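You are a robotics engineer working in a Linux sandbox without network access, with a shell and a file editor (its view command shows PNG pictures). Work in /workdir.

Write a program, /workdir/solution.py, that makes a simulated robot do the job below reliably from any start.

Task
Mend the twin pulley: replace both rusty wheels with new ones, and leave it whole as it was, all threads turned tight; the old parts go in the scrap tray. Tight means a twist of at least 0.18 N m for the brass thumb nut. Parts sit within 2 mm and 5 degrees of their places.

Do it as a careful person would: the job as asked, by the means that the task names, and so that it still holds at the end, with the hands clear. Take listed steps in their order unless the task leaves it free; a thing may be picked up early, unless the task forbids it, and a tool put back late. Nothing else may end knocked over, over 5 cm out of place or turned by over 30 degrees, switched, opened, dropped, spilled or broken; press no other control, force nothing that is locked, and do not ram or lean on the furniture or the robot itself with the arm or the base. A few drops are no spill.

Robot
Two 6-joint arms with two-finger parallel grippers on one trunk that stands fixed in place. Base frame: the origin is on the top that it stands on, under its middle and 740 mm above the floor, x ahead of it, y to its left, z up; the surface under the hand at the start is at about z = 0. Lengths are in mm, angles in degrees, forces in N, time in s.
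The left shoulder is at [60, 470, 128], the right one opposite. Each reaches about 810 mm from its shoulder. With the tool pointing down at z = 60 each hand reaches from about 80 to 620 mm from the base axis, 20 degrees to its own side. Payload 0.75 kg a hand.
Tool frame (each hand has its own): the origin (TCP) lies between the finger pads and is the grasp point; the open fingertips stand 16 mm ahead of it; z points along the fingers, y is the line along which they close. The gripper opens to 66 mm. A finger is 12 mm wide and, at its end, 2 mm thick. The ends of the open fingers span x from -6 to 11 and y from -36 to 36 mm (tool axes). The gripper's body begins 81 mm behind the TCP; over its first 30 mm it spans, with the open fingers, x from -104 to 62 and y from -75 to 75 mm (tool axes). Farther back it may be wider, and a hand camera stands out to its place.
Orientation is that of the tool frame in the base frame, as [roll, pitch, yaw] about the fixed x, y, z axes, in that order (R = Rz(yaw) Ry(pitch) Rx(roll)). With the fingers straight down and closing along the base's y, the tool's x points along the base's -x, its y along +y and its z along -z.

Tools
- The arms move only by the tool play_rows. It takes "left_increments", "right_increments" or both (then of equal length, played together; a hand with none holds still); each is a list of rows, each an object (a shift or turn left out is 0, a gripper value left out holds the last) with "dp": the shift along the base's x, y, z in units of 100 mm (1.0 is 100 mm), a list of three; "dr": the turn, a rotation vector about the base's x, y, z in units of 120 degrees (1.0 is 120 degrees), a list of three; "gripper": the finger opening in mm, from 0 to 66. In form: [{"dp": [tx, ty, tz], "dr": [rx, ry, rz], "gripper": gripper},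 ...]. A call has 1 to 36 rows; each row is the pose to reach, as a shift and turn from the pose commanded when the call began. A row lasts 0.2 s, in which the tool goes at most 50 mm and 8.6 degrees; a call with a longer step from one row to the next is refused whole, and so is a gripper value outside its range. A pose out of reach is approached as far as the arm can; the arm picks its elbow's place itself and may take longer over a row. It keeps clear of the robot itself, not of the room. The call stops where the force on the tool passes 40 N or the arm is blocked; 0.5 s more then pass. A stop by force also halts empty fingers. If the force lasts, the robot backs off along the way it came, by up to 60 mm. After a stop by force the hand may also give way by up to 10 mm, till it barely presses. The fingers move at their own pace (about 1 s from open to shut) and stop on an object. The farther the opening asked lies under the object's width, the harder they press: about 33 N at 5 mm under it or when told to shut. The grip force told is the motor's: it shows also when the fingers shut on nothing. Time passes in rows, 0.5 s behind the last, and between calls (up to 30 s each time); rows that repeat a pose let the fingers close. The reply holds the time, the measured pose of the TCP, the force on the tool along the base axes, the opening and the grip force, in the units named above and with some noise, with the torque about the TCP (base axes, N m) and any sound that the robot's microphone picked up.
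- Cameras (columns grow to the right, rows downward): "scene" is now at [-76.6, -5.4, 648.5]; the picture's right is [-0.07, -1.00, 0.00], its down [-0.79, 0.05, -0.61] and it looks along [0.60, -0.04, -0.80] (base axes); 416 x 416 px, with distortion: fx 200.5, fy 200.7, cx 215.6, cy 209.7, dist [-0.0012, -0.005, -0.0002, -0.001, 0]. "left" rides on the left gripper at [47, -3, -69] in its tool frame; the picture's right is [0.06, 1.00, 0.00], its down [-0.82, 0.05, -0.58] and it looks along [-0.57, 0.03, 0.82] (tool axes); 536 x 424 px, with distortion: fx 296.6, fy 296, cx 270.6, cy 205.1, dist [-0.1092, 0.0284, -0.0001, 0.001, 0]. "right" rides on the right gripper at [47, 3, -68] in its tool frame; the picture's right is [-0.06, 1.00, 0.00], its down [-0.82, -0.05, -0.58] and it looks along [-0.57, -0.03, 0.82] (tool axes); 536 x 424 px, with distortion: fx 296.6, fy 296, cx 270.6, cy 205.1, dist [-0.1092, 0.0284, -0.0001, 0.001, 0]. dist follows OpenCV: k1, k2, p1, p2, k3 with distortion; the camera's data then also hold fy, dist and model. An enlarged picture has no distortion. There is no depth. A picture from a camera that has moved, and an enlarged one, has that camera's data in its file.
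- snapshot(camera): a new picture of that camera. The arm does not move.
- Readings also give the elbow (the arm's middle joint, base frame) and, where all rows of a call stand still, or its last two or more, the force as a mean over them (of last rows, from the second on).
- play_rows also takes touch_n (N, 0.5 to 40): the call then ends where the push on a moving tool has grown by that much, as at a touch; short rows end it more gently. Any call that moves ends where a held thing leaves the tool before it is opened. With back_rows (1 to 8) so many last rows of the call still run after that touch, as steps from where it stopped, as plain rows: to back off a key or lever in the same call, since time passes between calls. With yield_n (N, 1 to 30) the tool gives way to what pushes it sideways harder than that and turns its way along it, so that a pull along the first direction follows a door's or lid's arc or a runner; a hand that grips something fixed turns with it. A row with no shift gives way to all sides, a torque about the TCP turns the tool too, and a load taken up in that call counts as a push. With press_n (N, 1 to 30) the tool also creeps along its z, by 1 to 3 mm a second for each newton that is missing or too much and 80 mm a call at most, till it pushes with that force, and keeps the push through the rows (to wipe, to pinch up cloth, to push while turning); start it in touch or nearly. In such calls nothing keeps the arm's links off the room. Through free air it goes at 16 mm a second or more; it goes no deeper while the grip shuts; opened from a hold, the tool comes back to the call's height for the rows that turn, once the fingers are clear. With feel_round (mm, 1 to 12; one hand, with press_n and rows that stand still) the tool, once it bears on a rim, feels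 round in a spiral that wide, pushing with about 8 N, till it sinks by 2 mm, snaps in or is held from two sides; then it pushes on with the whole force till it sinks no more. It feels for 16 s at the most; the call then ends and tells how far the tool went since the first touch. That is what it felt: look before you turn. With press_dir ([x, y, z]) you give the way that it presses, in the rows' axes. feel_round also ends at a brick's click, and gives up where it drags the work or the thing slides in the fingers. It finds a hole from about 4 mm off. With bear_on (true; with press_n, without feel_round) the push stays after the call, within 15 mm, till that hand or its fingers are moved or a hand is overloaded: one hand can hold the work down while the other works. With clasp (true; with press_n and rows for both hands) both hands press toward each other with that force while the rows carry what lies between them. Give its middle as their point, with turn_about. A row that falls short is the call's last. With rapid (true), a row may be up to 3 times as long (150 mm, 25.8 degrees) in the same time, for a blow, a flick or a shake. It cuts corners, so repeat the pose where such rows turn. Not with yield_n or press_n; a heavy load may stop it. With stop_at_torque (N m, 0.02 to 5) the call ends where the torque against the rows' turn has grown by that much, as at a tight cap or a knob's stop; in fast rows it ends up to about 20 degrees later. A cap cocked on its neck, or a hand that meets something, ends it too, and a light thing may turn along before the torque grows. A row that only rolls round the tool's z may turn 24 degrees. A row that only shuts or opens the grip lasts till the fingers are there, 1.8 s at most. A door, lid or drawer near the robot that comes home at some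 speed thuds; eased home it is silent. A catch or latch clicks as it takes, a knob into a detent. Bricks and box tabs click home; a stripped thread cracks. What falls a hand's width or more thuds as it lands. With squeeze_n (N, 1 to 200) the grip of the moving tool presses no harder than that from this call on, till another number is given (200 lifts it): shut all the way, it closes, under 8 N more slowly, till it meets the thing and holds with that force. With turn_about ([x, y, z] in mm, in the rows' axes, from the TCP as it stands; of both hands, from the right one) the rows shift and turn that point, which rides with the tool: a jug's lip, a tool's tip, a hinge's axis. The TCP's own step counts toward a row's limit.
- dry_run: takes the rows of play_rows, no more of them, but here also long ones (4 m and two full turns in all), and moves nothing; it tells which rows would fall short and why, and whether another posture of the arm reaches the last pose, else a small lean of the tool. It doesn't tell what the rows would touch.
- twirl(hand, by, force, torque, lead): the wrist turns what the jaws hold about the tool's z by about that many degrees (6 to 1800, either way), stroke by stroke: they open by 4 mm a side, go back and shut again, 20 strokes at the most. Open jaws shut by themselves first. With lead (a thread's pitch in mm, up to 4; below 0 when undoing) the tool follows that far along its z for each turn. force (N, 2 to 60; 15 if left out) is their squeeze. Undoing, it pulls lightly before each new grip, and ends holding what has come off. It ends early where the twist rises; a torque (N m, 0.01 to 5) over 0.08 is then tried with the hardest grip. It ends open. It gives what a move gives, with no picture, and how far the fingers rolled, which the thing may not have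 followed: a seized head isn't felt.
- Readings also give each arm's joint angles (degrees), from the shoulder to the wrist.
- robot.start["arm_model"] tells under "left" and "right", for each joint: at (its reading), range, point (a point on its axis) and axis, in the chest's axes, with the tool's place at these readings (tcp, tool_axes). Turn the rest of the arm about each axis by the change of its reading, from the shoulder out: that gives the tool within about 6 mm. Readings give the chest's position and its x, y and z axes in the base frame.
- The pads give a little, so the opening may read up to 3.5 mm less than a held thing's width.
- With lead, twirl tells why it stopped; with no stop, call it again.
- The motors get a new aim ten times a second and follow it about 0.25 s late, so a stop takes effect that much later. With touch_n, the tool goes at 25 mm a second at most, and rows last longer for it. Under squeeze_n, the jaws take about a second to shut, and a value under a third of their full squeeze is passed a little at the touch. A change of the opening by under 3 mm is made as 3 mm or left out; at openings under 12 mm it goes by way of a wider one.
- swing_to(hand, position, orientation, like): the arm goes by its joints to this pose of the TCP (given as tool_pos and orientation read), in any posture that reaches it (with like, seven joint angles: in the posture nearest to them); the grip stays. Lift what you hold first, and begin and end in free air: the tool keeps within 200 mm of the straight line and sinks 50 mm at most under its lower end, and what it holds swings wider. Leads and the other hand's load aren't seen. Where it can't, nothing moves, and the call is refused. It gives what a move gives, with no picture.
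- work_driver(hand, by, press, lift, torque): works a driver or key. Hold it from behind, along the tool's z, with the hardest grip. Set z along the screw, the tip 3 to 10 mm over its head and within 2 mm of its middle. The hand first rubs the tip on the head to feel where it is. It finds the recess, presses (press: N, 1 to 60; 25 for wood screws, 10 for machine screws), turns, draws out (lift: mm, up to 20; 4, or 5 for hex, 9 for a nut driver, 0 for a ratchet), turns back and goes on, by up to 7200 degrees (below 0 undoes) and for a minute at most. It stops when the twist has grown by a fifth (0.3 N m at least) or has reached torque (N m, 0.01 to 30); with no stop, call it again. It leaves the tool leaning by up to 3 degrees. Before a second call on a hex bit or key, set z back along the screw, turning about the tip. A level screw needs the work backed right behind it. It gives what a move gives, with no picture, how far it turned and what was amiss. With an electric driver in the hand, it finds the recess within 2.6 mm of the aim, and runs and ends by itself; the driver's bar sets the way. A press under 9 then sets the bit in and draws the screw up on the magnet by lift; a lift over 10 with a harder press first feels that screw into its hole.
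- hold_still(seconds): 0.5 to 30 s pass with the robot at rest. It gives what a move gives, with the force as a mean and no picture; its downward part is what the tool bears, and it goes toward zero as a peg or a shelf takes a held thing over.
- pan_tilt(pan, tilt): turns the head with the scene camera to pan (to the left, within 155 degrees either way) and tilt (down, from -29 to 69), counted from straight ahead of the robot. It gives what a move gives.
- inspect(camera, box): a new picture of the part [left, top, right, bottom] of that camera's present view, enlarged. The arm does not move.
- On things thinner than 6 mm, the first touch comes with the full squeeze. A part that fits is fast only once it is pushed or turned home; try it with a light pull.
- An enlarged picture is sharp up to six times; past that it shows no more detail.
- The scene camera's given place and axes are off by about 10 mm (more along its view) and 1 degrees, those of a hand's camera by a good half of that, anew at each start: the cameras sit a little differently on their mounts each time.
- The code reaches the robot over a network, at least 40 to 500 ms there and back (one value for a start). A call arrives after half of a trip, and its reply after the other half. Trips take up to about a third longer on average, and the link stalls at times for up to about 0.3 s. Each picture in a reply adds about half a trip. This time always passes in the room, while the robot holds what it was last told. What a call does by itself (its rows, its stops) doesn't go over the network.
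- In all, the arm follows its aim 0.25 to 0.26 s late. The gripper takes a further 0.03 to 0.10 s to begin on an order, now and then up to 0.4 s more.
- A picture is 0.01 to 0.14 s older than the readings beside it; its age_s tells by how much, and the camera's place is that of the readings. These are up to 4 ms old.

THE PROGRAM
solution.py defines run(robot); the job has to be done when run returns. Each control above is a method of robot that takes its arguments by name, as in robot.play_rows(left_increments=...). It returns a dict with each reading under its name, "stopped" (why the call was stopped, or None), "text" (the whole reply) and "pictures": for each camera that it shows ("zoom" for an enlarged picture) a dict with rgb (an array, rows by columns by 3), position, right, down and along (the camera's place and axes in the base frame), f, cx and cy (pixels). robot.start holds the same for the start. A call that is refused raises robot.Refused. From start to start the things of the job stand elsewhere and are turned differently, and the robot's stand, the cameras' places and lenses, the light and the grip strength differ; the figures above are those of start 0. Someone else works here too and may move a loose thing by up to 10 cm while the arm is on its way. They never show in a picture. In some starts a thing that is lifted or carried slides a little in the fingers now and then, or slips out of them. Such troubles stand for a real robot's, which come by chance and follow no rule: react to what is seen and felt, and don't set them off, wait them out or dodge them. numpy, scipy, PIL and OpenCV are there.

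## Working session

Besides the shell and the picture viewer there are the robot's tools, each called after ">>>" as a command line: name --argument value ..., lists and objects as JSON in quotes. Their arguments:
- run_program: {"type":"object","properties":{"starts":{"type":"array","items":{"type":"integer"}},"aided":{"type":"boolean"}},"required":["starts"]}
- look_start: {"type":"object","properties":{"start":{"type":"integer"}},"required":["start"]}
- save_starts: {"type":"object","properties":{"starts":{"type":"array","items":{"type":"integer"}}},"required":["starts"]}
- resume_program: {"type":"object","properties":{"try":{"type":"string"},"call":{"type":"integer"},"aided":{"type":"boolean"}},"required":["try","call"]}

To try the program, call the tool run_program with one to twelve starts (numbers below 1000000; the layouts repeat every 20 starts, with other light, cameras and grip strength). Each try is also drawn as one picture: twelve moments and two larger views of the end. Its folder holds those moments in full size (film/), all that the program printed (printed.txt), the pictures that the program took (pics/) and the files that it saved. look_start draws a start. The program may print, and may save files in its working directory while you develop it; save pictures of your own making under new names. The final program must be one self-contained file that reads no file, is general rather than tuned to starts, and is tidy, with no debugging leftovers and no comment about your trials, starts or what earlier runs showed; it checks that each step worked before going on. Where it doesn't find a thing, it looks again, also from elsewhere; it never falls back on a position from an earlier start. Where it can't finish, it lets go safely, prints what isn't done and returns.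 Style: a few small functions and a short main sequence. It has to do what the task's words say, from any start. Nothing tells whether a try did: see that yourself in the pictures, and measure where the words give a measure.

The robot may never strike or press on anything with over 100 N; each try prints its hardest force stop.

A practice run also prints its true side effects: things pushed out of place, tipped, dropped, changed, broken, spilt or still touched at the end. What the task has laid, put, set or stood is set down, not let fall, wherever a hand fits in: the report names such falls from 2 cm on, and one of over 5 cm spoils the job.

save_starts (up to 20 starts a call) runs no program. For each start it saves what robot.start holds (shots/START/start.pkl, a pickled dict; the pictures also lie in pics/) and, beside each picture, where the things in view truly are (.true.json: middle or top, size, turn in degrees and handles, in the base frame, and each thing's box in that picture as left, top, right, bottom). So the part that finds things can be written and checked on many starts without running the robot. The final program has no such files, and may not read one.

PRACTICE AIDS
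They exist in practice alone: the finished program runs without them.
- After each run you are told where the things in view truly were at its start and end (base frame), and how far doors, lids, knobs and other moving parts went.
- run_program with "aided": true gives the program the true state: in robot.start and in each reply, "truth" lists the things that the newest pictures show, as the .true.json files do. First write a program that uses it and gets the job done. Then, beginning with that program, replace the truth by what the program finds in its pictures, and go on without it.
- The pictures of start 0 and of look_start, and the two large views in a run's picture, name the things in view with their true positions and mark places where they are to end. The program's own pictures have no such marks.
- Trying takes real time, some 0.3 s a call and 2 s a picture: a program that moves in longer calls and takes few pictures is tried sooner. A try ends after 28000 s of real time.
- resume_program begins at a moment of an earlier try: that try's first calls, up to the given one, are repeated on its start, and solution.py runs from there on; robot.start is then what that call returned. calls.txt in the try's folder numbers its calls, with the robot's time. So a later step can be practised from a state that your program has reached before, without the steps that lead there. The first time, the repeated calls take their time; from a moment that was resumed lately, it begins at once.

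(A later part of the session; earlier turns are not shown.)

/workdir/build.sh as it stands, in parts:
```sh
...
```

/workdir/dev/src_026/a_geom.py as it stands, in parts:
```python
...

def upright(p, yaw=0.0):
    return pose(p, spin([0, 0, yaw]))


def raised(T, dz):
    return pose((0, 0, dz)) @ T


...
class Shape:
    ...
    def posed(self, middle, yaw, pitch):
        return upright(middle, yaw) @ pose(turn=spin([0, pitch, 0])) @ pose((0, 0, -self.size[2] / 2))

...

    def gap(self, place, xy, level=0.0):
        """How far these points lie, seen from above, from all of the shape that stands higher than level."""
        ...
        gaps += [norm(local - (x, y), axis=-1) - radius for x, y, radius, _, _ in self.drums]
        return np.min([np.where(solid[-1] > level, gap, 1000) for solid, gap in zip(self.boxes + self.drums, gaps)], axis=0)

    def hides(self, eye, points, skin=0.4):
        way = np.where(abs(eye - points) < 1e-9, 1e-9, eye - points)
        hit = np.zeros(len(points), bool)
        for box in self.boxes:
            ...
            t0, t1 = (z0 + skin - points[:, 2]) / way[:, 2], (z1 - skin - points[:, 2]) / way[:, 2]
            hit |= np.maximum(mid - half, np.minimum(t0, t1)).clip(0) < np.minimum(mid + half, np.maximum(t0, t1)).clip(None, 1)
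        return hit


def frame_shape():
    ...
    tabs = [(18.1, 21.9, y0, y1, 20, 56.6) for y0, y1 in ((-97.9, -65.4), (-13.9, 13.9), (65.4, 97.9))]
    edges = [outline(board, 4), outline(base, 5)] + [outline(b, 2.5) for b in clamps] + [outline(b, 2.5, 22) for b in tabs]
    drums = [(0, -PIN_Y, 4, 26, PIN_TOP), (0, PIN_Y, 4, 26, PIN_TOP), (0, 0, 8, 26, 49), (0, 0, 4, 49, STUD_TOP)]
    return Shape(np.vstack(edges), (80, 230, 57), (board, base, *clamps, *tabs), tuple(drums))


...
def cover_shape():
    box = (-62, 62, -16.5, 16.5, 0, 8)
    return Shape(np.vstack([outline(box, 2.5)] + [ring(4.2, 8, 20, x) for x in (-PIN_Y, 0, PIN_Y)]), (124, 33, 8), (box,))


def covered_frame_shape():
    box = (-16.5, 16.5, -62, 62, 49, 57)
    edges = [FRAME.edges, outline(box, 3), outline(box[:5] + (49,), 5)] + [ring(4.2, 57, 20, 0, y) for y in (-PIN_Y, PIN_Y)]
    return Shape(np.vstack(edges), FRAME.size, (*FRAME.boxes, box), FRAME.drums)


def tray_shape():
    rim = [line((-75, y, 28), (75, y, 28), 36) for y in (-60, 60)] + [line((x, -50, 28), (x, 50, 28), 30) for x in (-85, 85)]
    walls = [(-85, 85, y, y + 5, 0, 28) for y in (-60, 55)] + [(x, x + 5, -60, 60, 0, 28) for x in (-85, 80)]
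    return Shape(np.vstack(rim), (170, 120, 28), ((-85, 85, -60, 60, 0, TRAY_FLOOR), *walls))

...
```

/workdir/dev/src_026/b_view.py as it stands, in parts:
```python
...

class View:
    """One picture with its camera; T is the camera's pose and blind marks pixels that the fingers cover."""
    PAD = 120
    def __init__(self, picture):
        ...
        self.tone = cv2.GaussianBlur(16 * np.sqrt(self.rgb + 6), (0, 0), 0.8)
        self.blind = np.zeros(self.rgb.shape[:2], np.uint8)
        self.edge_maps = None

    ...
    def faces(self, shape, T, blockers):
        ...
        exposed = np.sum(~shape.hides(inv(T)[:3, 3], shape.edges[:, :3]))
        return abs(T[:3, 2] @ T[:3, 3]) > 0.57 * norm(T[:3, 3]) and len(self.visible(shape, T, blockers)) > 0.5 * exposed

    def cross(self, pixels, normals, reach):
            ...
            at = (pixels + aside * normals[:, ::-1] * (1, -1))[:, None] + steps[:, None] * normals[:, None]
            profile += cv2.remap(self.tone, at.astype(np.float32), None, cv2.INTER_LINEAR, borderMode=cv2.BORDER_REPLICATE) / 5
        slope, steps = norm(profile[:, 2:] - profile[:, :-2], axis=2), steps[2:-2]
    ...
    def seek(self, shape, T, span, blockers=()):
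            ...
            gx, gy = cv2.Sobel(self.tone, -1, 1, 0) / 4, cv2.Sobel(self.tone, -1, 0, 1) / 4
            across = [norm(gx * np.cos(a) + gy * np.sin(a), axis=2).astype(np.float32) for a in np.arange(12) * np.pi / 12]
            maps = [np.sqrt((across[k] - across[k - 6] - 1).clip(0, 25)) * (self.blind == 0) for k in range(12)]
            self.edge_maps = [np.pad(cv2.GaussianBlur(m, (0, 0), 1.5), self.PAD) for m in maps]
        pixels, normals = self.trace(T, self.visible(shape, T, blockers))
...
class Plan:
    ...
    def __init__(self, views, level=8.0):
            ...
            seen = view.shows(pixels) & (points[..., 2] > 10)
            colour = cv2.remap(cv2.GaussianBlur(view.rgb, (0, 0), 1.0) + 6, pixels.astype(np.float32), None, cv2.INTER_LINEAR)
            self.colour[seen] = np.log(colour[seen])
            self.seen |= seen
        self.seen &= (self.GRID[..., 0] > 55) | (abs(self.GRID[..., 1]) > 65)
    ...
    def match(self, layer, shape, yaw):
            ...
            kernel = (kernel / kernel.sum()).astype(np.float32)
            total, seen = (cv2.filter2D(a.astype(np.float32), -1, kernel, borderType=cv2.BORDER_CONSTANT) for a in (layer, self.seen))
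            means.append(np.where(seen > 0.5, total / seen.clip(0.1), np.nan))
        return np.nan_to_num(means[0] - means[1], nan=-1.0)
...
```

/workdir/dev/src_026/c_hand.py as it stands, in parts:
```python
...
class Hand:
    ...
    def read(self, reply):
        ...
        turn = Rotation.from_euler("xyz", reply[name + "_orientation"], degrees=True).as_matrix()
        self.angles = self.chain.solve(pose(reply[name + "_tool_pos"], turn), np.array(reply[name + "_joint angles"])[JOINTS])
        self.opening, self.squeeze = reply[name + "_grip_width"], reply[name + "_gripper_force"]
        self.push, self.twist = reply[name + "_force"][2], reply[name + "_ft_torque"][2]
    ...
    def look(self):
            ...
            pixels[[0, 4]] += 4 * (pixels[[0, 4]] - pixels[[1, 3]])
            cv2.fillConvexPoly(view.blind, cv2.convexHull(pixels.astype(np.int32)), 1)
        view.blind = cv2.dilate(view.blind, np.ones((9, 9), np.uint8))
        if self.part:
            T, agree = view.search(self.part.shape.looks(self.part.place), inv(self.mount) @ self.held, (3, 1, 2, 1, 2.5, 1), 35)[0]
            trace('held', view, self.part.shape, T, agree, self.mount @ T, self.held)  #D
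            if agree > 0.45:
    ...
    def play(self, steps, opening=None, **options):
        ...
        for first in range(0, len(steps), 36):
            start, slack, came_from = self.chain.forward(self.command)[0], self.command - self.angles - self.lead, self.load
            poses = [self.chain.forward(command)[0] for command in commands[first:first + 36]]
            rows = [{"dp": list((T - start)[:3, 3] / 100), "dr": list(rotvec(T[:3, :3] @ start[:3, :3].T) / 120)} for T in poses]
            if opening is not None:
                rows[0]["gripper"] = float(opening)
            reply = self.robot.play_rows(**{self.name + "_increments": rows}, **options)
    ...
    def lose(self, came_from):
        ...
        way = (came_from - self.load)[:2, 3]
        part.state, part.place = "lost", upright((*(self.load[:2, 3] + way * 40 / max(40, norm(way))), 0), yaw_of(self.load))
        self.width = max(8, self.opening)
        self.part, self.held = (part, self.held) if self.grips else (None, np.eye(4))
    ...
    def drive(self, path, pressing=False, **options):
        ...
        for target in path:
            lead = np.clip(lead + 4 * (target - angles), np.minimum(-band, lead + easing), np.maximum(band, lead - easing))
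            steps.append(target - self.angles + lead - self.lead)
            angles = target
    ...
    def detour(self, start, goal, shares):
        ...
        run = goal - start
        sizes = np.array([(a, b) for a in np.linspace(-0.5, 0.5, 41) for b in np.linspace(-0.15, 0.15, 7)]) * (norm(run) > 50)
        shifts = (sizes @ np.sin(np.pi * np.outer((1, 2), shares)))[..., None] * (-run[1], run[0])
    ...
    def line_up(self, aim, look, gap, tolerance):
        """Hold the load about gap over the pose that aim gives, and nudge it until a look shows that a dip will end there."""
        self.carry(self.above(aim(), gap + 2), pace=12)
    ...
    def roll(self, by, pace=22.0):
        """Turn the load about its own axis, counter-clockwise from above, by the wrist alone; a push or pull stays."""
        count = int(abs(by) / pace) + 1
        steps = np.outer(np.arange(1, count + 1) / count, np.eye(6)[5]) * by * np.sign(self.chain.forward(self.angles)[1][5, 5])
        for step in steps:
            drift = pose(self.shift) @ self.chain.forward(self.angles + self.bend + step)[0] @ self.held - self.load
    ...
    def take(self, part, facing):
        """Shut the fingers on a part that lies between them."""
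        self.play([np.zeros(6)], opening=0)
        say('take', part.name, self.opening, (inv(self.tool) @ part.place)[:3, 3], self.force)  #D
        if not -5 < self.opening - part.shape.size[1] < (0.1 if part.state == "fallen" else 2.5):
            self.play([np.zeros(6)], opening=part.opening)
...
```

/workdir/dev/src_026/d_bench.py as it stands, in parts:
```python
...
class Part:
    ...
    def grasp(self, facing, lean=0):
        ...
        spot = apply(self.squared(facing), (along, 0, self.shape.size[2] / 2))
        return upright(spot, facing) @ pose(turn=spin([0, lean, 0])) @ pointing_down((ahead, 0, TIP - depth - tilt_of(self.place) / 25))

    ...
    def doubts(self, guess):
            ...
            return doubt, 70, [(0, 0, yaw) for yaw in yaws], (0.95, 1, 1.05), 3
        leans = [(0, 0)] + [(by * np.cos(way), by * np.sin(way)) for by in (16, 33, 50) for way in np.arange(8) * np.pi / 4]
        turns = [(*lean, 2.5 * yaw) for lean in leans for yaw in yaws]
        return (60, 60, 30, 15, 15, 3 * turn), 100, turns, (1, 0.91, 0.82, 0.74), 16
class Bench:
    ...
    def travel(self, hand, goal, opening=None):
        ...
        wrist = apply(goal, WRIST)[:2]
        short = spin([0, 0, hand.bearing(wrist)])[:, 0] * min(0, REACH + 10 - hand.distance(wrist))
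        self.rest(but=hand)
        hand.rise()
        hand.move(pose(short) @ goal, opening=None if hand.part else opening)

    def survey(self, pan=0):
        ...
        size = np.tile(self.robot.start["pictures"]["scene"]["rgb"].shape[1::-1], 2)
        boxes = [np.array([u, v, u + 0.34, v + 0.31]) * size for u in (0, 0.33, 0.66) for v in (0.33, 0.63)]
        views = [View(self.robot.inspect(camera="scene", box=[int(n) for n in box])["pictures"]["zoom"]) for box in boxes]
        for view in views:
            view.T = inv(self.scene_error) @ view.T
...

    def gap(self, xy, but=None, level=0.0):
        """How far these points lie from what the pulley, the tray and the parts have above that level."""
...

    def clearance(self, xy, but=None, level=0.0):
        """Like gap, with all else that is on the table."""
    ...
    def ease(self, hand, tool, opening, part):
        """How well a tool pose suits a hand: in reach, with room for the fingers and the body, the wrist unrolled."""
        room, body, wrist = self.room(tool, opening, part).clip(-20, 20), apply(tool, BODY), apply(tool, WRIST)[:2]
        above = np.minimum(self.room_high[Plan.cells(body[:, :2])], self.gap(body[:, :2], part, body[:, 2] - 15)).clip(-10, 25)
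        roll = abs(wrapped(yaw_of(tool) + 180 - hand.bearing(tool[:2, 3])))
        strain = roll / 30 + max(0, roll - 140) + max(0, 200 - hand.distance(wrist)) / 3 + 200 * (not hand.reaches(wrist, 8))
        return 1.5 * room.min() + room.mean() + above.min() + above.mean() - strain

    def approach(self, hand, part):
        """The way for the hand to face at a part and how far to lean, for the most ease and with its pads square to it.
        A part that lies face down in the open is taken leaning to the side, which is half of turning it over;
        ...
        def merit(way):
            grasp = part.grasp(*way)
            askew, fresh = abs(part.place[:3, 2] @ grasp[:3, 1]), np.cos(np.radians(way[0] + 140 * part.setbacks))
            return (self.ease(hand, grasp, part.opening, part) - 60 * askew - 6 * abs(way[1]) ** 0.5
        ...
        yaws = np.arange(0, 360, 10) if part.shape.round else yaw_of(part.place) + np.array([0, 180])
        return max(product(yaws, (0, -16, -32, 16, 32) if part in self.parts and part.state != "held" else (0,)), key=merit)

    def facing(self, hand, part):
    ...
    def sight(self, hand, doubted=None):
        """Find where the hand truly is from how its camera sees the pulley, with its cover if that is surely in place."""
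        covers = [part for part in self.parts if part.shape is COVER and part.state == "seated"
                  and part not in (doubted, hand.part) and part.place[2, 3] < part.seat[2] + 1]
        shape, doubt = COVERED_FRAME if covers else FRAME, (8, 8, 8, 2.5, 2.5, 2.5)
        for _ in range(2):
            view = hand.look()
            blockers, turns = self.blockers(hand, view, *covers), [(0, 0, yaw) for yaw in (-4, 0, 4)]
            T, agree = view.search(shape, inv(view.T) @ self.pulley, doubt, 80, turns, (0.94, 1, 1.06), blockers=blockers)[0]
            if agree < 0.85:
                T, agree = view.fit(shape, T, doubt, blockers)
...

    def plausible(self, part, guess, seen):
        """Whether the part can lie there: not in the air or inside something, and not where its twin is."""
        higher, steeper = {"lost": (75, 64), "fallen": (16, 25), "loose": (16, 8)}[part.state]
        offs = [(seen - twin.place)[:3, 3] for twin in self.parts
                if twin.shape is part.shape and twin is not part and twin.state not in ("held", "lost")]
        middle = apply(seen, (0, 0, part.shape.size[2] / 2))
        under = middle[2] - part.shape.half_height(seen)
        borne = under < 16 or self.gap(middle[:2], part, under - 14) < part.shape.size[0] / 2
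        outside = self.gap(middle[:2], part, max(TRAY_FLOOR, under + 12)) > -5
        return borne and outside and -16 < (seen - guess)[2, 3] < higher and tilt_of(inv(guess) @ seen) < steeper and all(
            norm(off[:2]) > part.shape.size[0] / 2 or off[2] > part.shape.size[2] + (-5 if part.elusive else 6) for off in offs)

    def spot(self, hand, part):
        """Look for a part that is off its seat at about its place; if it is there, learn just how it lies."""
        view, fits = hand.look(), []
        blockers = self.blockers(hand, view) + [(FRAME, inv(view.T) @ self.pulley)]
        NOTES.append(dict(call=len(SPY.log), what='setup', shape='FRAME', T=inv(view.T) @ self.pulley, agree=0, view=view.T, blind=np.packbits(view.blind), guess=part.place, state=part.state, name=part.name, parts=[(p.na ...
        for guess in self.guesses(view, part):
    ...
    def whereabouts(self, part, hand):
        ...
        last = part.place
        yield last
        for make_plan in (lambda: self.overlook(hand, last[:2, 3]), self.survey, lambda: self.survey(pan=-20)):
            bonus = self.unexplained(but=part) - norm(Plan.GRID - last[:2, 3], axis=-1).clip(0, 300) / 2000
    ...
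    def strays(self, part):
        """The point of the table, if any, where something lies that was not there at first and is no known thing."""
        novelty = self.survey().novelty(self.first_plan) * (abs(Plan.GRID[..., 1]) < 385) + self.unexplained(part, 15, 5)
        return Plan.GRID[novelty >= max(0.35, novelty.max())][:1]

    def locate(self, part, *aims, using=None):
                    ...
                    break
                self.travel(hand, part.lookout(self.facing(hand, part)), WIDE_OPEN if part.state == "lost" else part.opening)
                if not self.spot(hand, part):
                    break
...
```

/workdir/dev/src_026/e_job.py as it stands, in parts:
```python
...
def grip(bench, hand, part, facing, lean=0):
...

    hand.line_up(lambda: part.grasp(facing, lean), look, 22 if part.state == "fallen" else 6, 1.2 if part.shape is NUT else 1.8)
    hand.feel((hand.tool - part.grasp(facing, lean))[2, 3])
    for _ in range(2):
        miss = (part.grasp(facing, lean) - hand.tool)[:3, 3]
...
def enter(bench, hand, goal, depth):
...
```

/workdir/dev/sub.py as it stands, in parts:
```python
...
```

```bash
cd /workdir; python3 - <<'EOF'
exec(open('/workdir/dev/sub.py').read())
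sub(a,'def gap(self, place, xy, level=0.0):','def gap(self, place, xy, level=-np.inf):')
sub(d,'def gap(self, xy, but=None, level=0.0):','def gap(self, xy, but=None, level=-np.inf):')
sub(d,'def clearance(self, xy, but=None, level=0.0):','def clearance(self, xy, but=None, level=-np.inf):')
sub(b,'''    """One picture with its camera; T is the camera's pose and blind marks pixels that the fingers cover."""''',
'''    """One picture with its camera.  T is the camera's pose; blind marks the pixels that the fingers cover, and
    known those that a search passes over."""''')
sub(b,'        self.blind = np.zeros(self.rgb.shape[:2], np.uint8)\n','        self.blind, self.known = np.zeros((2, *self.rgb.shape[:2]), np.uint8)\n')
sub(b,'''            across = [norm(gx * np.cos(a) + gy * np.sin(a), axis=2).astype(np.float32) for a in np.arange(12) * np.pi / 12]
            maps = [np.sqrt((across[k] - across[k - 6] - 1).clip(0, 25)) * (self.blind == 0) for k in range(12)]
''','''            across = np.float32([norm(gx * np.cos(a) + gy * np.sin(a), axis=2) for a in np.arange(12) * np.pi / 12])
            maps = np.sqrt((across - np.roll(across, 6, axis=0) - 1).clip(0, 25)) * (self.blind + self.known == 0)
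''')
sub(b,'''class View:''','''def paint(mask, pixels):
    cv2.fillConvexPoly(mask, cv2.convexHull(pixels.astype(np.int32)), 1)


def sample(image, pixels):
    return cv2.remap(image, pixels.astype(np.float32), None, cv2.INTER_LINEAR, borderMode=cv2.BORDER_REPLICATE)


class View:''')
sub(b,'cv2.remap(self.tone, at.astype(np.float32), None, cv2.INTER_LINEAR, borderMode=cv2.BORDER_REPLICATE) / 5','sample(self.tone, at) / 5')
sub(b,'''            colour = cv2.remap(cv2.GaussianBlur(view.rgb, (0, 0), 1.0) + 6, pixels.astype(np.float32), None, cv2.INTER_LINEAR)
            self.colour[seen] = np.log(colour[seen])
''','''            self.colour[seen] = np.log(sample(cv2.GaussianBlur(view.rgb, (0, 0), 1.0) + 6, pixels)[seen])
''')
sub(c,'cv2.fillConvexPoly(view.blind, cv2.convexHull(pixels.astype(np.int32)), 1)','paint(view.blind, pixels)')
between(d,'    def gap(self, xy, but=None','    def clearance(','''    def others(self, but):
        """The tray and the parts, as far as they lie at known places."""
        things = (self.tray, *self.parts) if self.tray else self.parts
        return [thing for thing in things if thing is not but and thing.state not in ("held", "lost")]

    def gap(self, xy, but=None, level=-np.inf):
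        """How far these points lie from what the pulley, the tray and the parts have above that level."""
        gaps = [thing.shape.gap(thing.place, xy, level) for thing in self.others(but)]
        return np.min([FRAME.gap(self.pulley, xy, level), *gaps], axis=0)

''')
between(d,'    def plausible(','    def spot(','''    def plausible(self, part, guess, seen):
        """Whether the part can lie there: borne and propped, not inside something, and not where its twin is."""
        higher, steeper = {"lost": (75, 64), "fallen": (16, 25), "loose": (16, 8)}[part.state]
        radius, height = part.shape.size[0] / 2, part.shape.size[2]
        xy, z = np.split(apply(seen, (0, 0, height / 2)), [2])
        under = z[0] - part.shape.half_height(seen)
        offs = [(seen - twin.place)[:3, 3] for twin in self.others(part) if twin.shape is part.shape]
        return (-16 < (seen - guess)[2, 3] < higher and tilt_of(inv(guess) @ seen) < steeper
                and (self.gap(xy, part, under - 14) < radius if under > 16 else under > -14)
                and (self.clearance(xy, part) < radius + 8 or not 28 < tilt_of(seen) < 65)
                and self.gap(xy, part, max(TRAY_FLOOR, under + 12)) > -5
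                and all(norm(off[:2]) > radius or off[2] > height + (-5 if part.elusive else 6) for off in offs))

''')
sub(d,'''        NOTES.append(dict(call''','''        for twin in self.others(part) if part.state == "lost" and part.shape.round else ():
            if twin.shape is part.shape:
                paint(view.known, view.project(apply(inv(view.T) @ twin.place, 1.15 * twin.shape.edges[:, :3])))
        NOTES.append(dict(call''')
sub(d,'''        yield last
''','''        yield raised(last, part.shape.size[2] / 2 - part.middle[2]) if part.state == "loose" else last
''')
sub('/workdir/dev/t5.py',"    h=B.hands[0]; h.look=lambda:v\n","    h=B.hands[0]; h.look=lambda:v\n")
sub('/workdir/dev/t5.py',"                yield d[:3]","""                B.room_low=np.full(Plan.GRID.shape[:2],100.); lf=[t for t in R.start['truth'] if 'leaflet' in t['name']]
                ty=[x['new'] for x in R.notes if x['what']=='spot scrap tray' and x['call']<=n['call']]
                B.tray=Part('tray',TRAY,place=upright((*ty[-1][:2,3],0),yaw_of(ty[-1])) if ty else upright(apply(pul,(-10,310,0)),90))
                yield d[:3]""")
EOF
./build.sh; export OMP_NUM_THREADS=1 OPENBLAS_NUM_THREADS=1; time timeout 560 python3 dev/t12.py v1 base
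```

```text
1474 solution.py
371 Counter({'OK': 173, 'none': 136, 'MISS': 36, 'FALSE': 18, 'TILT': 8})
022169 218 collar MISS [0] -> OK (2, 0, 0, np.float64(0.91))
022170 177 collar MISS [180] -> OK (0, 0, 180, np.float64(0.91))
023174 588  wheel OK (12, 12, 24, np.float64(0.83)) -> MISS [24]
024178 527  wheel OK (3, 0, 180, np.float64(0.91)) -> MISS [180]
026184 222 collar none [] -> FALSE (999, 24, 0, np.float64(0.75))
026184 530  wheel OK (3, 11, 14, np.float64(0.76)) -> MISS [14]
026187 142 mb nut TILT (3, 32, 90, np.float64(0.75)) -> OK (4, 89, 90, np.float64(0.82))
026189 286  wheel MISS [180] -> OK (18, 0, 180, np.float64(0.79))
real	5m4.512s
user	9m57.361s
sys	0m1.978s
```

```bash
cd /workdir; export OMP_NUM_THREADS=1; python3 dev/t9.py 024_start178:527 023_start174:588 026_start184:530 | cut -c1-200; python3 - <<'EOF'
import pickle
for r in pickle.load(open('/workdir/dev/v1.pkl','rb')):
    if r[3] in ('FALSE','TILT'): print(*r)
print([ (r[0],r[1],r[2].strip(),r[4]) for r in pickle.load(open('/workdir/dev/v1.pkl','rb')) if r[3]=='MISS'])
EOF
```

```text
024_start178 527 true [(array([303.7, 465.9,   6. ]), 180), (array([292.7, 368.9,  10. ]), 180)] [('rusty wheel', 'scrapped', array([294.7, 369.3,   9.7])), ('new wheel', 'loose', array([ 222., -258.,
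    0.94 [295.6 368.3  10.4] 1 True False
    0.94 [295.6 368.3  10.4] 1 True False
    0.94 [295.6 368.3  10.5] 1 True False
    0.91 [306.8 465.4   6.2] 1 True True
    0.87 [295.8 367.7  11. ] 18 True False
    0.64 [304.7 448.3  25.2] 89 False True
    0.46 [287.1 457.4  25.5] 90 False True
    0.43 [308.5 444.7  25.3] 89 False True
    0.32 [271.4 453.7  24.4] 89 False True
023_start174 588 true [(array([255.4, 336.7,  20. ]), 24), (array([285.4, 329.7,  10. ]), 0)] [('rusty wheel', 'scrapped', array([270.2, 326.1,   7. ])), ('new wheel', 'loose', array([ 366., -294.,   
    0.83 [242.9 336.1  17.3] 12 True True
    0.83 [242.9 336.1  17.2] 12 True True
    0.83 [242.9 336.1  17.2] 12 True True
    0.83 [242.9 336.1  17.1] 12 True True
    0.83 [243.2 336.   17.4] 17 True True
026_start184 530 true [(array([329.6, 331.4,  28. ]), 14), (array([337.6, 317.4,  10. ]), 0)] [('rusty wheel', 'scrapped', array([341.4, 318.1,   9.2])), ('new wheel', 'loose', array([ 393., -348.,   
    0.76 [332.8 332.3  29.4] 11 True True
    0.76 [332.8 332.3  29.4] 11 True True
    0.75 [332.8 332.3  29.5] 11 True True
    0.72 [332.8 332.2  29.2] 10 True True
    0.69 [333.9 328.8  32.8] 29 True True
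021164 263 collar FALSE (77, 90, 180, np.float64(0.56))
021164 309 collar FALSE (114, 90, 90, np.float64(0.68))
021164 334 collar FALSE (114, 90, 90, np.float64(0.61))
021164 437 collar FALSE (115, 90, 90, np.float64(0.59))
021164 477 mb nut FALSE (562, 36, 90, np.float64(0.75))
021166 320 collar FALSE (38, 90, 0, np.float64(0.7))
022168 299 collar FALSE (377, 13, 0, np.float64(0.88))
022168 523 mb nut TILT (2, 0, 180, np.float64(0.76))
022169 456 collar FALSE (999, 90, 0, np.float64(0.58))
022169 474 collar FALSE (999, 90, 0, np.float64(0.62))
022169 492 collar FALSE (312, 89, 90, np.float64(0.77))
022169 498 collar FALSE (999, 89, 0, np.float64(0.69))
022170 322 collar FALSE (647, 90, 90, np.float64(0.83))
022171 231 collar TILT (21, 90, 180, np.float64(0.6))
023175 228 collar TILT (12, 89, 180, np.float64(0.77))
023176 483 mb nut TILT (11, 11, 180, np.float64(0.82))
023176 532 mb nut TILT (4, 0, 180, np.float64(1.0))
023177 225 collar TILT (23, 89, 180, np.float64(0.9))
023177 353 mb nut FALSE (75, 89, 0, np.float64(0.56))
023177 470 mb nut FALSE (24, 90, 0, np.float64(0.64))
026184 222 collar FALSE (999, 24, 0, np.float64(0.75))
026187 154 mb nut TILT (2, 15, 90, np.float64(0.82))
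026187 192 mb nut TILT (3, 13, 90, np.float64(0.75))
026191 274 collar FALSE (124, 90, 34, np.float64(0.66))
026191 296 collar FALSE (123, 90, 34, np.float64(0.68))
026191 665 collar FALSE (74, 89, 43, np.float64(0.61))
[('021163', 324, 'collar', [146]), ('021163', 343, 'collar', [146]), ('021164', 231, 'collar', [180]), ('021164', 305, 'collar', [90]), ('021166', 183, 'collar', [90]), ('021166', 208, 'collar', [90]), ('021166', 367, 'mb nut', [72]), ('021166', 392, 'mb nut', [72]), ('021166', 394, 'mb nut', [72]), ('022168', 226, 'collar', [0]), ('022168', 383, 'collar', [0]), ('022170', 338, 'collar', [90]), ('022170', 654, 'wheel', [53]), ('022171', 187, 'collar', [180]), ('022172', 266, 'collar', [180]), ('022172', 310, 'collar', [180]), ('023174', 588, 'wheel', [24]), ('023177', 359, 'mb nut', [0]), ('024178', 443, 'wheel', [0]), ('024178', 468, 'wheel', [0]), ('024178', 527, 'wheel', [180]), ('024179', 335, 'wheel', [56]), ('024180', 455, 'wheel', [34]), ('024181', 313, 'wheel', [51]), ('024182', 645, 'wheel', [30]), ('026184', 530, 'wheel', [14]), ('026184', 578, 'wheel', [0]), ('026185', 211, 'collar', [0]), ('026185', 240, 'collar', [0]), ('026186', 619, 'mb nut', [90]), ('026187', 160, 'mb nut', [90]), ('026188', 305, 'wheel', [46]), ('026190', 408, 'wheel', [0]), ('026191', 176, 'plate', [0]), ('026191', 270, 'collar', [34]), ('026191', 302, 'collar', [34])]
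```

```bash
cd /workdir; python3 - <<'EOF'
exec(open('/workdir/dev/sub.py').read())
sub(d,'''        for twin in self.others(part) if part.state == "lost" and part.shape.round else ():
            if twin.shape is part.shape:
''','''        for twin in self.others(part) if part.state == "lost" and part.setbacks % 2 else ():
            if twin.shape is part.shape:
''')
import glob,re
n=bad=0
for f in sorted(glob.glob('/workdir/runs/02[0-6]*/say.txt')):
    last=None
    for l in open(f):
        if ' seen ' in l: last=l
        elif 'set down' in l or 'PRINT' in l: last=None
        elif ' take brass' in l and last:
            m=re.search(r'\] ([\d.]+) \[\(\[.*?\], (\d+)\)\]',last)
            if m:
                n+=1
                if abs(float(m[1])-int(m[2]))>25: bad+=1; print(f[14:26],last.strip(),l.strip()[:40])
            last=None
print(n,bad)
EOF
python3 dev/brief.py 026_start184 1075 1180 | cut -c1-130| grep -v "~ held\|line\|~ spot.*\]$"; python3 dev/brief.py 026_start191 160 200 | cut -c1-130| grep -v "~ held\|line\|~ spot.*\]$"
```

```text
020_start143 [572]    seen [165.6 -86.7   0.8] 1.98 [([154.0, -93.0, 4.0], 180)] [612] take brass thumb nut 28.20 [ 1.5  
020_start145 [559]    seen [207.5  44.7  -0.4] 0.65 [([212.0, 39.0, 4.0], 180)] [609] take brass thumb nut 28.20 [ 5.  -
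020_start148 [145]    seen [310.5  18.5  22.7] 164.71 [([312.0, 22.0, 15.0], 90)] [149] take brass thumb nut 28.10 [ 1.2 -
021_start162 [439]    seen [214.3 -92.3  84.3] 0.40 [([55.0, 1.0, 15.0], 82)] [444] take brass thumb nut 0.00 [ 3.4 -0
021_start162 [490]    seen [220.   37.6  90.6] 1.28 [([55.0, 1.0, 15.0], 83)] [495] take brass thumb nut 0.00 [ 4.5  0
021_start162 [511]    seen [228.4  24.   60.5] 0.26 [([55.0, 1.0, 15.0], 83)] [514] take brass thumb nut 0.00 [ 3.3  0
021_start162 [562]    seen [219.7  37.3  88.1] 0.66 [([54.0, 2.0, 15.0], 90)] [567] take brass thumb nut 0.00 [ 4.1 -0
021_start162 [579]    seen [228.   24.3  63.8] 0.31 [([54.0, 2.0, 15.0], 90)] [586] take brass thumb nut 0.00 [ 2.2  0
021_start162 [603]    seen [220.6  37.3  87.6] 1.01 [([54.0, 2.0, 15.0], 90)] [605] take brass thumb nut 0.00 [ 2.6 -0
021_start162 [617]    seen [228.2  24.5  63.2] 0.23 [([54.0, 2.0, 15.0], 90)] [623] take brass thumb nut 0.00 [ 5.2 -0
021_start162 [636]    seen [228.   24.3  63.4] 0.79 [([54.0, 2.0, 15.0], 90)] [641] take brass thumb nut 0.00 [ 2.9  0
021_start164 [564]    seen [ -0.5 297.1  -0.3] 24.88 [([-1.0, 307.0, 15.0], 90)] [572] take brass thumb nut 26.60 [ 4.8  
021_start166 [440]    seen [337.3  87.2  34.6] 3.83 [([337.0, 99.0, 55.0], 72)] [449] take brass thumb nut 27.90 [ 1.7 -
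026_start184 [1324]    seen [ 336.4 -252.3   -1.3] 0.72 [([340.0, -247.0, 4.0], 180)] [1367] take brass thumb nut 28.50 [ 3.1 
026_start187 [309]    seen [205.4 135.8  27.6] 166.95 [([210.0, 135.0, 15.0], 90)] [319] take brass thumb nut 28.90 [ 2.1 -
026_start190 [653]    seen [ 221.1 -245.4    1.3] 1.08 [([115.0, -235.0, 4.0], 0), ([222.0, -242.0, 4.0], 180)] [759] take brass thumb nut 28.70 [ 1.6  
122 16
[1078] take cover plate 32.80 [-24.8 2.9 18. ] [-2.7 -4.7 9.9]
[1080] stopped DROPPED on purpose []
[1081] PRINT the cover plate slipped in the right hand
[1083] ~ spot cover plate lost nothing
[1102] ~ spot cover plate lost nothing
[1104] ~ spot cover plate lost nothing
[1107] ~ spot cover plate lost nothing
[1107] PRINT the cover plate is nowhere to be seen
[1110] ~ spot cover plate lost nothing
[1129] ~ spot cover plate lost nothing
[1131] ~ spot cover plate lost nothing
[1134] ~ spot cover plate lost nothing
[1134] PRINT the cover plate is nowhere to be seen
[1142] glean [417. -54.] right 160.00 [0. 0. -1.] 96.32 [([384.0, -69.0, 36.0], 31)]
[1146] felt 47.24 [1.6 -1. 7.8]
[1148] pinched 0.00 [418. -54.3 40.1] [0.1 -1.8 2.1]
[1151] seen [384.1 -67.2 30.5] 32.41 [([389.0, -59.0, 35.0], 32)]
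[1153] seen [382.8 -66.6 32. ] 32.86 [([389.0, -59.0, 35.0], 32)]
[1155] seen [382.9 -66.3 32.1] 33.04 [([389.0, -59.0, 35.0], 32)]
[1158] seen [383.3 -65.9 31.5] 33.38 [([389.0, -59.0, 35.0], 32)]
[1168] take cover plate 33.10 [-25.7 -0.6 3.3] [1.1 2.1 0. ]
[1169] PRINT the right hand missed the cover plate
[1178] glean [420. -33.] right 170.00 [0. 0. -1.] 96.05 [([389.0, -59.0, 35.0], 32)]
[161] seen [176. -130.3 3.7] 0.55 [([172.0, -127.0, 4.0], 0)]
[167] felt 5.47 [0.7 -0.9 7.2]
[168] draw [-0.3 1. ] [172.7 -128.5 25. ] [176. -130.3 27.7] [-1.3 -3.8 7.9]
[169] drawn [171.4 -123.1 25.3] [1. -3.2 7.6] [([172.0, -124.0, 4.0], 0)]
[170] drawn [170.4 -116.3 25.2] [0.2 -2.8 10.9] [([172.0, -120.0, 4.0], 0)]
[171] drawn [169. -109.9 25.5] [0.6 -1.5 9.5] [([171.0, -115.0, 4.0], 0)]
[172] drawn [167.7 -103.3 26. ] [0.7 -3.1 7.9] [([170.0, -109.0, 4.0], 0)]
[173] drawn [166.3 -96.4 26.5] [1.1 -1.9 5.5] [([170.0, -105.0, 4.0], 0)]
[176] ~ spot cover plate lost nothing
[180] seen [172.7 -109.4 4.4] 1.38 [([170.0, -105.0, 4.0], 0)]
[182] seen [172.9 -107.3 0.7] 0.25 [([170.0, -105.0, 4.0], 0)]
[189] felt 9.17 [0.1 -3. 11.6]
[190] draw [-0.9 0.5] [170.1 -103.8 24.9] [172.9 -107.3 24.7] [-1. -2.7 8.3]
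[191] drawn [167.3 -100.5 24.9] [3.7 -1.5 7.3] [([169.0, -103.0, 4.0], 0)]
[192] drawn [161.5 -95.3 25.4] [0.2 0.5 3.2] [([168.0, -102.0, 4.0], 0)]
[193] drawn [158.4 -92.7 25.6] [1.2 -1.2 3.6] [([168.0, -102.0, 4.0], 0)]
[194] drawn [151.2 -87.7 23.7] [-0.2 0. 1.3] [([167.0, -101.0, 4.0], 0)]
[195] drawn [146.8 -83.1 24.1] [1.6 0.4 1.1] [([167.0, -101.0, 4.0], 0)]
[198] seen [169.4 -104.1 1.6] 2.09 [([167.0, -101.0, 4.0], 0)]
[200] seen [169.6 -102.6 0.9] 0.75 [([167.0, -101.0, 4.0], 0)]
```

```bash
cd /workdir; cp -r src dev/src_027a; python3 - <<'EOF'
exec(open('/workdir/dev/sub.py').read())
# ---- geometry
sub(a,'''        return np.min([np.where(solid[-1] > level, gap, 1000) for solid, gap in zip(self.boxes + self.drums, gaps)], axis=0)
''','''        tops = [solid[-1] for solid in self.boxes + self.drums]
        return np.min([np.where(top > level, gap, 1000) for top, gap in zip(tops, gaps)], axis=0)
''')
sub(a,'''            hit |= np.maximum(mid - half, np.minimum(t0, t1)).clip(0) < np.minimum(mid + half, np.maximum(t0, t1)).clip(None, 1)
''','''            enters, leaves = np.maximum(mid - half, np.minimum(t0, t1)), np.minimum(mid + half, np.maximum(t0, t1))
            hit |= enters.clip(0) < leaves.clip(None, 1)
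''')
sub(a,'''    def hides(self, eye, points, skin=0.4):
''','''    def hides(self, eye, points, skin=0.4):
        """Which of these points it hides from the eye, all given in its own frame."""
''')
sub(a,'''    edges = [outline(board, 4), outline(base, 5)] + [outline(b, 2.5) for b in clamps] + [outline(b, 2.5, 22) for b in tabs]
''','''    edges = [outline(board, 4), outline(base, 5)]
    edges += [outline(clamp, 2.5) for clamp in clamps] + [outline(tab, 2.5, 22) for tab in tabs]
''')
sub(a,'''    return Shape(np.vstack([outline(box, 2.5)] + [ring(4.2, 8, 20, x) for x in (-PIN_Y, 0, PIN_Y)]), (124, 33, 8), (box,))
''','''    holes = [ring(4.2, 8, 20, x) for x in (-PIN_Y, 0, PIN_Y)]
    return Shape(np.vstack([outline(box, 2.5), *holes]), (124, 33, 8), (box,))
''')
sub(a,'''    edges = [FRAME.edges, outline(box, 3), outline(box[:5] + (49,), 5)] + [ring(4.2, 57, 20, 0, y) for y in (-PIN_Y, PIN_Y)]
''','''    holes = [ring(4.2, 57, 20, 0, y) for y in (-PIN_Y, PIN_Y)]
    edges = [FRAME.edges, outline(box, 3), outline(box[:5] + (49,), 5), *holes]
''')
sub(a,'''    rim = [line((-75, y, 28), (75, y, 28), 36) for y in (-60, 60)] + [line((x, -50, 28), (x, 50, 28), 30) for x in (-85, 85)]
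''','''    rim = [line((-75, y, 28), (75, y, 28), 36) for y in (-60, 60)]
    rim += [line((x, -50, 28), (x, 50, 28), 30) for x in (-85, 85)]
''')
# ---- pictures
sub(b,'''        return abs(T[:3, 2] @ T[:3, 3]) > 0.57 * norm(T[:3, 3]) and len(self.visible(shape, T, blockers)) > 0.5 * exposed
''','''        square_on = abs(T[:3, 2] @ T[:3, 3]) / norm(T[:3, 3])
        return square_on > 0.57 and len(self.visible(shape, T, blockers)) > 0.5 * exposed
''')
sub(b,'''            total, seen = (cv2.filter2D(a.astype(np.float32), -1, kernel, borderType=cv2.BORDER_CONSTANT) for a in (layer, self.seen))
''','''            total, seen = (cv2.filter2D(np.float32(image), -1, kernel, borderType=cv2.BORDER_CONSTANT)
                           for image in (layer, self.seen))
''')
# ---- arms
sub(c,'''        self.angles = self.chain.solve(pose(reply[name + "_tool_pos"], turn), np.array(reply[name + "_joint angles"])[JOINTS])
''','''        angles = np.array(reply[name + "_joint angles"])[JOINTS]
        self.angles = self.chain.solve(pose(reply[name + "_tool_pos"], turn), angles)
''')
sub(c,'''            T, agree = view.search(self.part.shape.looks(self.part.place), inv(self.mount) @ self.held, (3, 1, 2, 1, 2.5, 1), 35)[0]
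''','''            shape = self.part.shape.looks(self.part.place)
            T, agree = view.search(shape, inv(self.mount) @ self.held, (3, 1, 2, 1, 2.5, 1), 35)[0]
''')
sub(c,'''            start, slack, came_from = self.chain.forward(self.command)[0], self.command - self.angles - self.lead, self.load
''','''            start, came_from = self.chain.forward(self.command)[0], self.load
            slack = self.command - self.angles - self.lead
''')
sub(c,'''            rows = [{"dp": list((T - start)[:3, 3] / 100), "dr": list(rotvec(T[:3, :3] @ start[:3, :3].T) / 120)} for T in poses]
''','''            rows = [{"dp": list((T - start)[:3, 3] / 100), "dr": list(rotvec(T[:3, :3] @ start[:3, :3].T) / 120)}
                    for T in poses]
''')
sub(c,'''        part.state, part.place = "lost", upright((*(self.load[:2, 3] + way * 40 / max(40, norm(way))), 0), yaw_of(self.load))
''','''        xy = self.load[:2, 3] + way * 40 / max(40, norm(way))
        part.state, part.place = "lost", upright((*xy, 0), yaw_of(self.load))
''')
sub(c,'''            lead = np.clip(lead + 4 * (target - angles), np.minimum(-band, lead + easing), np.maximum(band, lead - easing))
''','''            least, most = np.minimum(-band, lead + easing), np.maximum(band, lead - easing)
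            lead = np.clip(lead + 4 * (target - angles), least, most)
''')
sub(c,'''np.array([(a, b) for a in np.linspace(-0.5, 0.5, 41) for b in np.linspace(-0.15, 0.15, 7)]) * (norm(run) > 50)''','''np.array(list(product(np.linspace(-0.5, 0.5, 41), np.linspace(-0.15, 0.15, 7)))) * (norm(run) > 50)''')
sub(c,'''"""Hold the load about gap over the pose that aim gives, and nudge it until a look shows that a dip will end there."""''','''"""Hold the load about gap over the pose that aim gives; nudge it till a look shows that a dip ends there."""''')
sub(c,'''        count = int(abs(by) / pace) + 1
        steps = np.outer(np.arange(1, count + 1) / count, np.eye(6)[5]) * by * np.sign(self.chain.forward(self.angles)[1][5, 5])
''','''        count, sense = int(abs(by) / pace) + 1, np.sign(self.chain.forward(self.angles)[1][5, 5])
        steps = np.outer(np.arange(1, count + 1) / count, np.eye(6)[5]) * by * sense
''')
sub(c,'''        """Shut the fingers on a part that lies between them."""
        self.play([np.zeros(6)], opening=0)
''','''        """Shut the fingers on a part that lies between them; a fallen wheel must come without the tray's wall."""
        self.play([np.zeros(6)], opening=0)
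        excess = 0.1 if part.state == "fallen" and part.shape is WHEEL else 2.5
''')
sub(c,'< (0.1 if part.state == "fallen" else 2.5):','< excess:')
# ---- bench
sub(a,'''def raised(T, dz):''','''def leaning(p, yaw, lean):
    """A pose whose z axis leans the way that yaw points."""
    return upright(p, yaw) @ pose(turn=spin([0, lean, 0]))


def raised(T, dz):''')
sub(a,'return upright(middle, yaw) @ pose(turn=spin([0, pitch, 0])) @ pose((0, 0, -self.size[2] / 2))','return leaning(middle, yaw, pitch) @ pose((0, 0, -self.size[2] / 2))')
sub(d,'return upright(spot, facing) @ pose(turn=spin([0, lean, 0])) @ pointing_down(','return leaning(spot, facing, lean) @ pointing_down(')
sub(e,'''        poses = [upright((*xy, 14), yaw) @ pose(turn=spin([0, lean, 0])) @ pointing_down((ahead, 0, 0))
''','''        poses = [leaning((*xy, 14), yaw, lean) @ pointing_down((ahead, 0, 0))
''')
sub(d,'''        leans = [(0, 0)] + [(by * np.cos(way), by * np.sin(way)) for by in (16, 33, 50) for way in np.arange(8) * np.pi / 4]
''','''        leans = [(0, 0)] + [by * heading(way) for by in (16, 33, 50) for way in range(0, 360, 45)]
''')
sub(a,'''def upright(p, yaw=0.0):''','''def heading(yaw):
    return np.array([np.cos(np.radians(yaw)), np.sin(np.radians(yaw))])


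def upright(p, yaw=0.0):''')
sub(d,'''        short = spin([0, 0, hand.bearing(wrist)])[:, 0] * min(0, REACH + 10 - hand.distance(wrist))
''','''        short = heading(hand.bearing(wrist)) * min(0, REACH + 10 - hand.distance(wrist))
''')
sub(d,'hand.move(pose(short) @ goal,','hand.move(pose((*short, 0)) @ goal,')
sub(d,'np.cos(np.radians(way[0] + 140 * part.setbacks))','heading(way[0] + 140 * part.setbacks)[0]')
sub(e,'np.array([np.cos(2.4 * attempt), np.sin(2.4 * attempt)])','heading(137.5 * attempt)')
sub(d,'''        boxes = [np.array([u, v, u + 0.34, v + 0.31]) * size for u in (0, 0.33, 0.66) for v in (0.33, 0.63)]
        views = [View(self.robot.inspect(camera="scene", box=[int(n) for n in box])["pictures"]["zoom"]) for box in boxes]
''','''        boxes = [np.int32((u, v, u + 0.34, v + 0.31) * size).tolist() for u in (0, 0.33, 0.66) for v in (0.33, 0.63)]
        views = [View(self.robot.inspect(camera="scene", box=box)["pictures"]["zoom"]) for box in boxes]
''')
between(d,'        room, body, wrist = self.room(','    def approach(','''        room, body, wrist = self.room(tool, opening, part).clip(-20, 20), apply(tool, BODY), apply(tool, WRIST)[:2]
        xy, z = body[:, :2], body[:, 2]
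        above = np.minimum(self.room_high[Plan.cells(xy)], self.gap(xy, part, z - 15)).clip(-10, 25)
        roll = abs(wrapped(yaw_of(tool) + 180 - hand.bearing(tool[:2, 3])))
        strain = roll / 30 + max(0, roll - 140) + max(0, 200 - hand.distance(wrist)) / 3
        return 1.5 * room.min() + room.mean() + above.min() + above.mean() - strain - 200 * (not hand.reaches(wrist, 8))

''')
sub(d,'''        return max(product(yaws, (0, -16, -32, 16, 32) if part in self.parts and part.state != "held" else (0,)), key=merit)
''','''        leans = (0,) if part is self.tray or part.state == "held" else (0, -16, -32, 16, 32)
        return max(product(yaws, leans), key=merit)
''')
sub(d,'''"""Find where the hand truly is from how its camera sees the pulley, with its cover if that is surely in place."""''','''"""Find where the hand truly is from how its camera sees the pulley, with its cover if that is surely on."""''')
sub(d,'''            blockers, turns = self.blockers(hand, view, *covers), [(0, 0, yaw) for yaw in (-4, 0, 4)]
            T, agree = view.search(shape, inv(view.T) @ self.pulley, doubt, 80, turns, (0.94, 1, 1.06), blockers=blockers)[0]
''','''            blockers = self.blockers(hand, view, *covers)
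            T, agree = view.search(shape, inv(view.T) @ self.pulley, doubt, 80, turns, scales, blockers=blockers)[0]
''')
sub(d,'''        shape, doubt = COVERED_FRAME if covers else FRAME, (8, 8, 8, 2.5, 2.5, 2.5)
''','''        shape = COVERED_FRAME if covers else FRAME
        doubt, turns, scales = (8, 8, 8, 2.5, 2.5, 2.5), [(0, 0, yaw) for yaw in (-4, 0, 4)], (0.94, 1, 1.06)
''')
sub(d,'''        novelty = self.survey().novelty(self.first_plan) * (abs(Plan.GRID[..., 1]) < 385) + self.unexplained(part, 15, 5)
''','''        between_arms = abs(Plan.GRID[..., 1]) < 385
        novelty = self.survey().novelty(self.first_plan) * between_arms + self.unexplained(part, 15, 5)
''')
sub(d,'''                self.travel(hand, part.lookout(self.facing(hand, part)), WIDE_OPEN if part.state == "lost" else part.opening)
''','''                opening = WIDE_OPEN if part.state == "lost" else part.opening
                self.travel(hand, part.lookout(self.facing(hand, part)), opening)
''')
# ---- job
sub(e,'''    hand.line_up(lambda: part.grasp(facing, lean), look, 22 if part.state == "fallen" else 6, 1.2 if part.shape is NUT else 1.8)
    hand.feel((hand.tool - part.grasp(facing, lean))[2, 3])
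    for _ in range(2):
        miss = (part.grasp(facing, lean) - hand.tool)[:3, 3]
''','''    def aim():
        return part.grasp(facing, lean)

    hand.line_up(aim, look, gap=22 if part.state == "fallen" else 6, tolerance=1.2 if part.shape is NUT else 1.8)
    hand.feel((hand.tool - aim())[2, 3])
    for _ in range(2):
        miss = (aim() - hand.tool)[:3, 3]
''')
sub(e,'hand.line_up(lambda: goal, lambda: bench.sight(hand), 4, 1.0)','hand.line_up(lambda: goal, lambda: bench.sight(hand), gap=4, tolerance=1.0)')
between(e,'''    top = part.middle + (0, 0, part.shape.half_height''','''    poses = [pointing_down(top,''','''    def openness(way):
        return bench.clearance(top[:2] + np.outer((6, 12, 24), way), part, part.middle[2] + 2).clip(None, 60).sum()

    top = part.middle + (0, 0, part.shape.half_height(part.place) + TIP)
    way = max((heading(yaw) for yaw in range(0, 360, 15)), key=openness)
''')
sub(e,'''        hand, goal = max(product(bench.hands, poses), key=lambda way: bench.ease(*way, WIDE_OPEN, part) - tilt_of(way[1]) / 5)
''','''        hand, goal = max(product(bench.hands, poses),
                         key=lambda way: bench.ease(*way, WIDE_OPEN, part) - tilt_of(way[1]) / 5)
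''')
sub(e,'''    steps += [(unscrew, nut)] + [(set_aside, part) for part in (nut, cover, *collars)] + [(scrap, wheel) for wheel in old_wheels]
    steps += [(put_on, part) for part in (*new_wheels, *collars, cover)] + [(screw_on, nut)]
''','''    steps += [(unscrew, nut)] + [(set_aside, part) for part in (nut, cover, *collars)]
    steps += [(scrap, wheel) for wheel in old_wheels]
    steps += [(put_on, part) for part in (*new_wheels, *collars, cover)] + [(screw_on, nut)]
''')
EOF
sed -n '/def guesses/,/def whereabouts/p' src/d_bench.py
```

```text
    def guesses(self, view, part):
        """Poses that a part may have at about its place: one that fell may be on its edge, the nut also face down."""
        shape, xy = part.shape, part.place[:2, 3]
        guesses = [] if part.state == "lost" else [part.place]
        if part.state == "lost" or on_edge(part.place):
            guesses.append(upright((*xy, 0), yaw_of(part.place)))
        if part.state != "loose" and shape is NUT:
            guesses.append(guesses[-1] @ pose((0, 0, shape.size[2]), spin([0, 180, 0])))
        if part.state == "lost" and shape.round:
            bonus = self.unexplained(but=part) - (norm(Plan.GRID - xy, axis=-1) > 80) - 0.15
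            treads = Plan([view], level=0.85 * shape.size[0]).find(shape.tread(), part.red, bonus=bonus)
            guesses += [shape.resting(T[:3, 3], yaw_of(T) + 90, 90) for T in treads[:1]]
        return guesses

    def plausible(self, part, guess, seen):
        """Whether the part can lie there: borne and propped, not inside something, and not where its twin is."""
        higher, steeper = {"lost": (75, 64), "fallen": (16, 25), "loose": (16, 8)}[part.state]
        radius, height = part.shape.size[0] / 2, part.shape.size[2]
        xy, z = np.split(apply(seen, (0, 0, height / 2)), [2])
        under = z[0] - part.shape.half_height(seen)
        offs = [(seen - twin.place)[:3, 3] for twin in self.others(part) if twin.shape is part.shape]
        return (-16 < (seen - guess)[2, 3] < higher and tilt_of(inv(guess) @ seen) < steeper
                and (self.gap(xy, part, under - 14) < radius if under > 16 else under > -14)
                and (self.clearance(xy, part) < radius + 8 or not 28 < tilt_of(seen) < 65)
                and self.gap(xy, part, max(TRAY_FLOOR, under + 12)) > -5
                and all(norm(off[:2]) > radius or off[2] > height + (-5 if part.elusive else 6) for off in offs))

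    def spot(self, hand, part):
        """Look for a part that is off its seat at about its place; if it is there, learn just how it lies."""
        view, fits = hand.look(), []
        blockers = self.blockers(hand, view) + [(FRAME, inv(view.T) @ self.pulley)]
        for twin in self.others(part) if part.state == "lost" and part.setbacks % 2 else ():
            if twin.shape is part.shape:
                paint(view.known, view.project(apply(inv(view.T) @ twin.place, 1.15 * twin.shape.edges[:, :3])))
        NOTES.append(dict(call=len(SPY.log), what='setup', shape='FRAME', T=inv(view.T) @ self.pulley, agree=0, view=view.T, blind=np.packbits(view.blind), guess=part.place, state=part.state, name=part.name, parts=[(p.name, p.state, p.place) for p in self.parts]))  #D
        for guess in self.guesses(view, part):
            shape, wide = part.shape.looks(guess), (part.state == "lost" or on_edge(part.place)) and not on_edge(guess)
            for T, agree in view.search(shape, inv(view.T) @ guess, *part.doubts(guess), blockers):
                sure = agree > (0.58 if part.elusive else 0.74) and view.faces(shape, T, blockers) if wide else agree > 0.55
                if sure and self.plausible(part, guess, view.T @ T):
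                    fits.append((agree - tilt_of(view.T @ T) / 300 + 0.06 * (guess[2, 2] < -0.5), view.T @ T))
        if not fits: say('  ~ spot', part.name, part.state, 'nothing', *([SPY.true(part.name[-6:])] if part.state == 'fallen' else []))  #D
        if fits:
            seen = max(fits, key=lambda fit: fit[0])[1]
            trace('spot ' + part.name, view, part.shape, inv(view.T) @ seen, max(f[0] for f in fits) + tilt_of(seen) / 300, seen, part.place)  #D
            if part.state != "loose": say('   seen', seen[:3, 3], np.degrees(np.arccos(seen[2, 2].clip(-1, 1))), SPY.true(part.name[-6:]))  #D
            part.place, part.state = seen, "loose" if part.state == "loose" else "fallen"
            if part.state == "loose" or tilt_of(seen) < 5:
                part.place = part.shape.posed(part.middle, yaw_of(seen), 180 * (seen[2, 2] < 0))
        return bool(fits)

    def whereabouts(self, part, hand):
```

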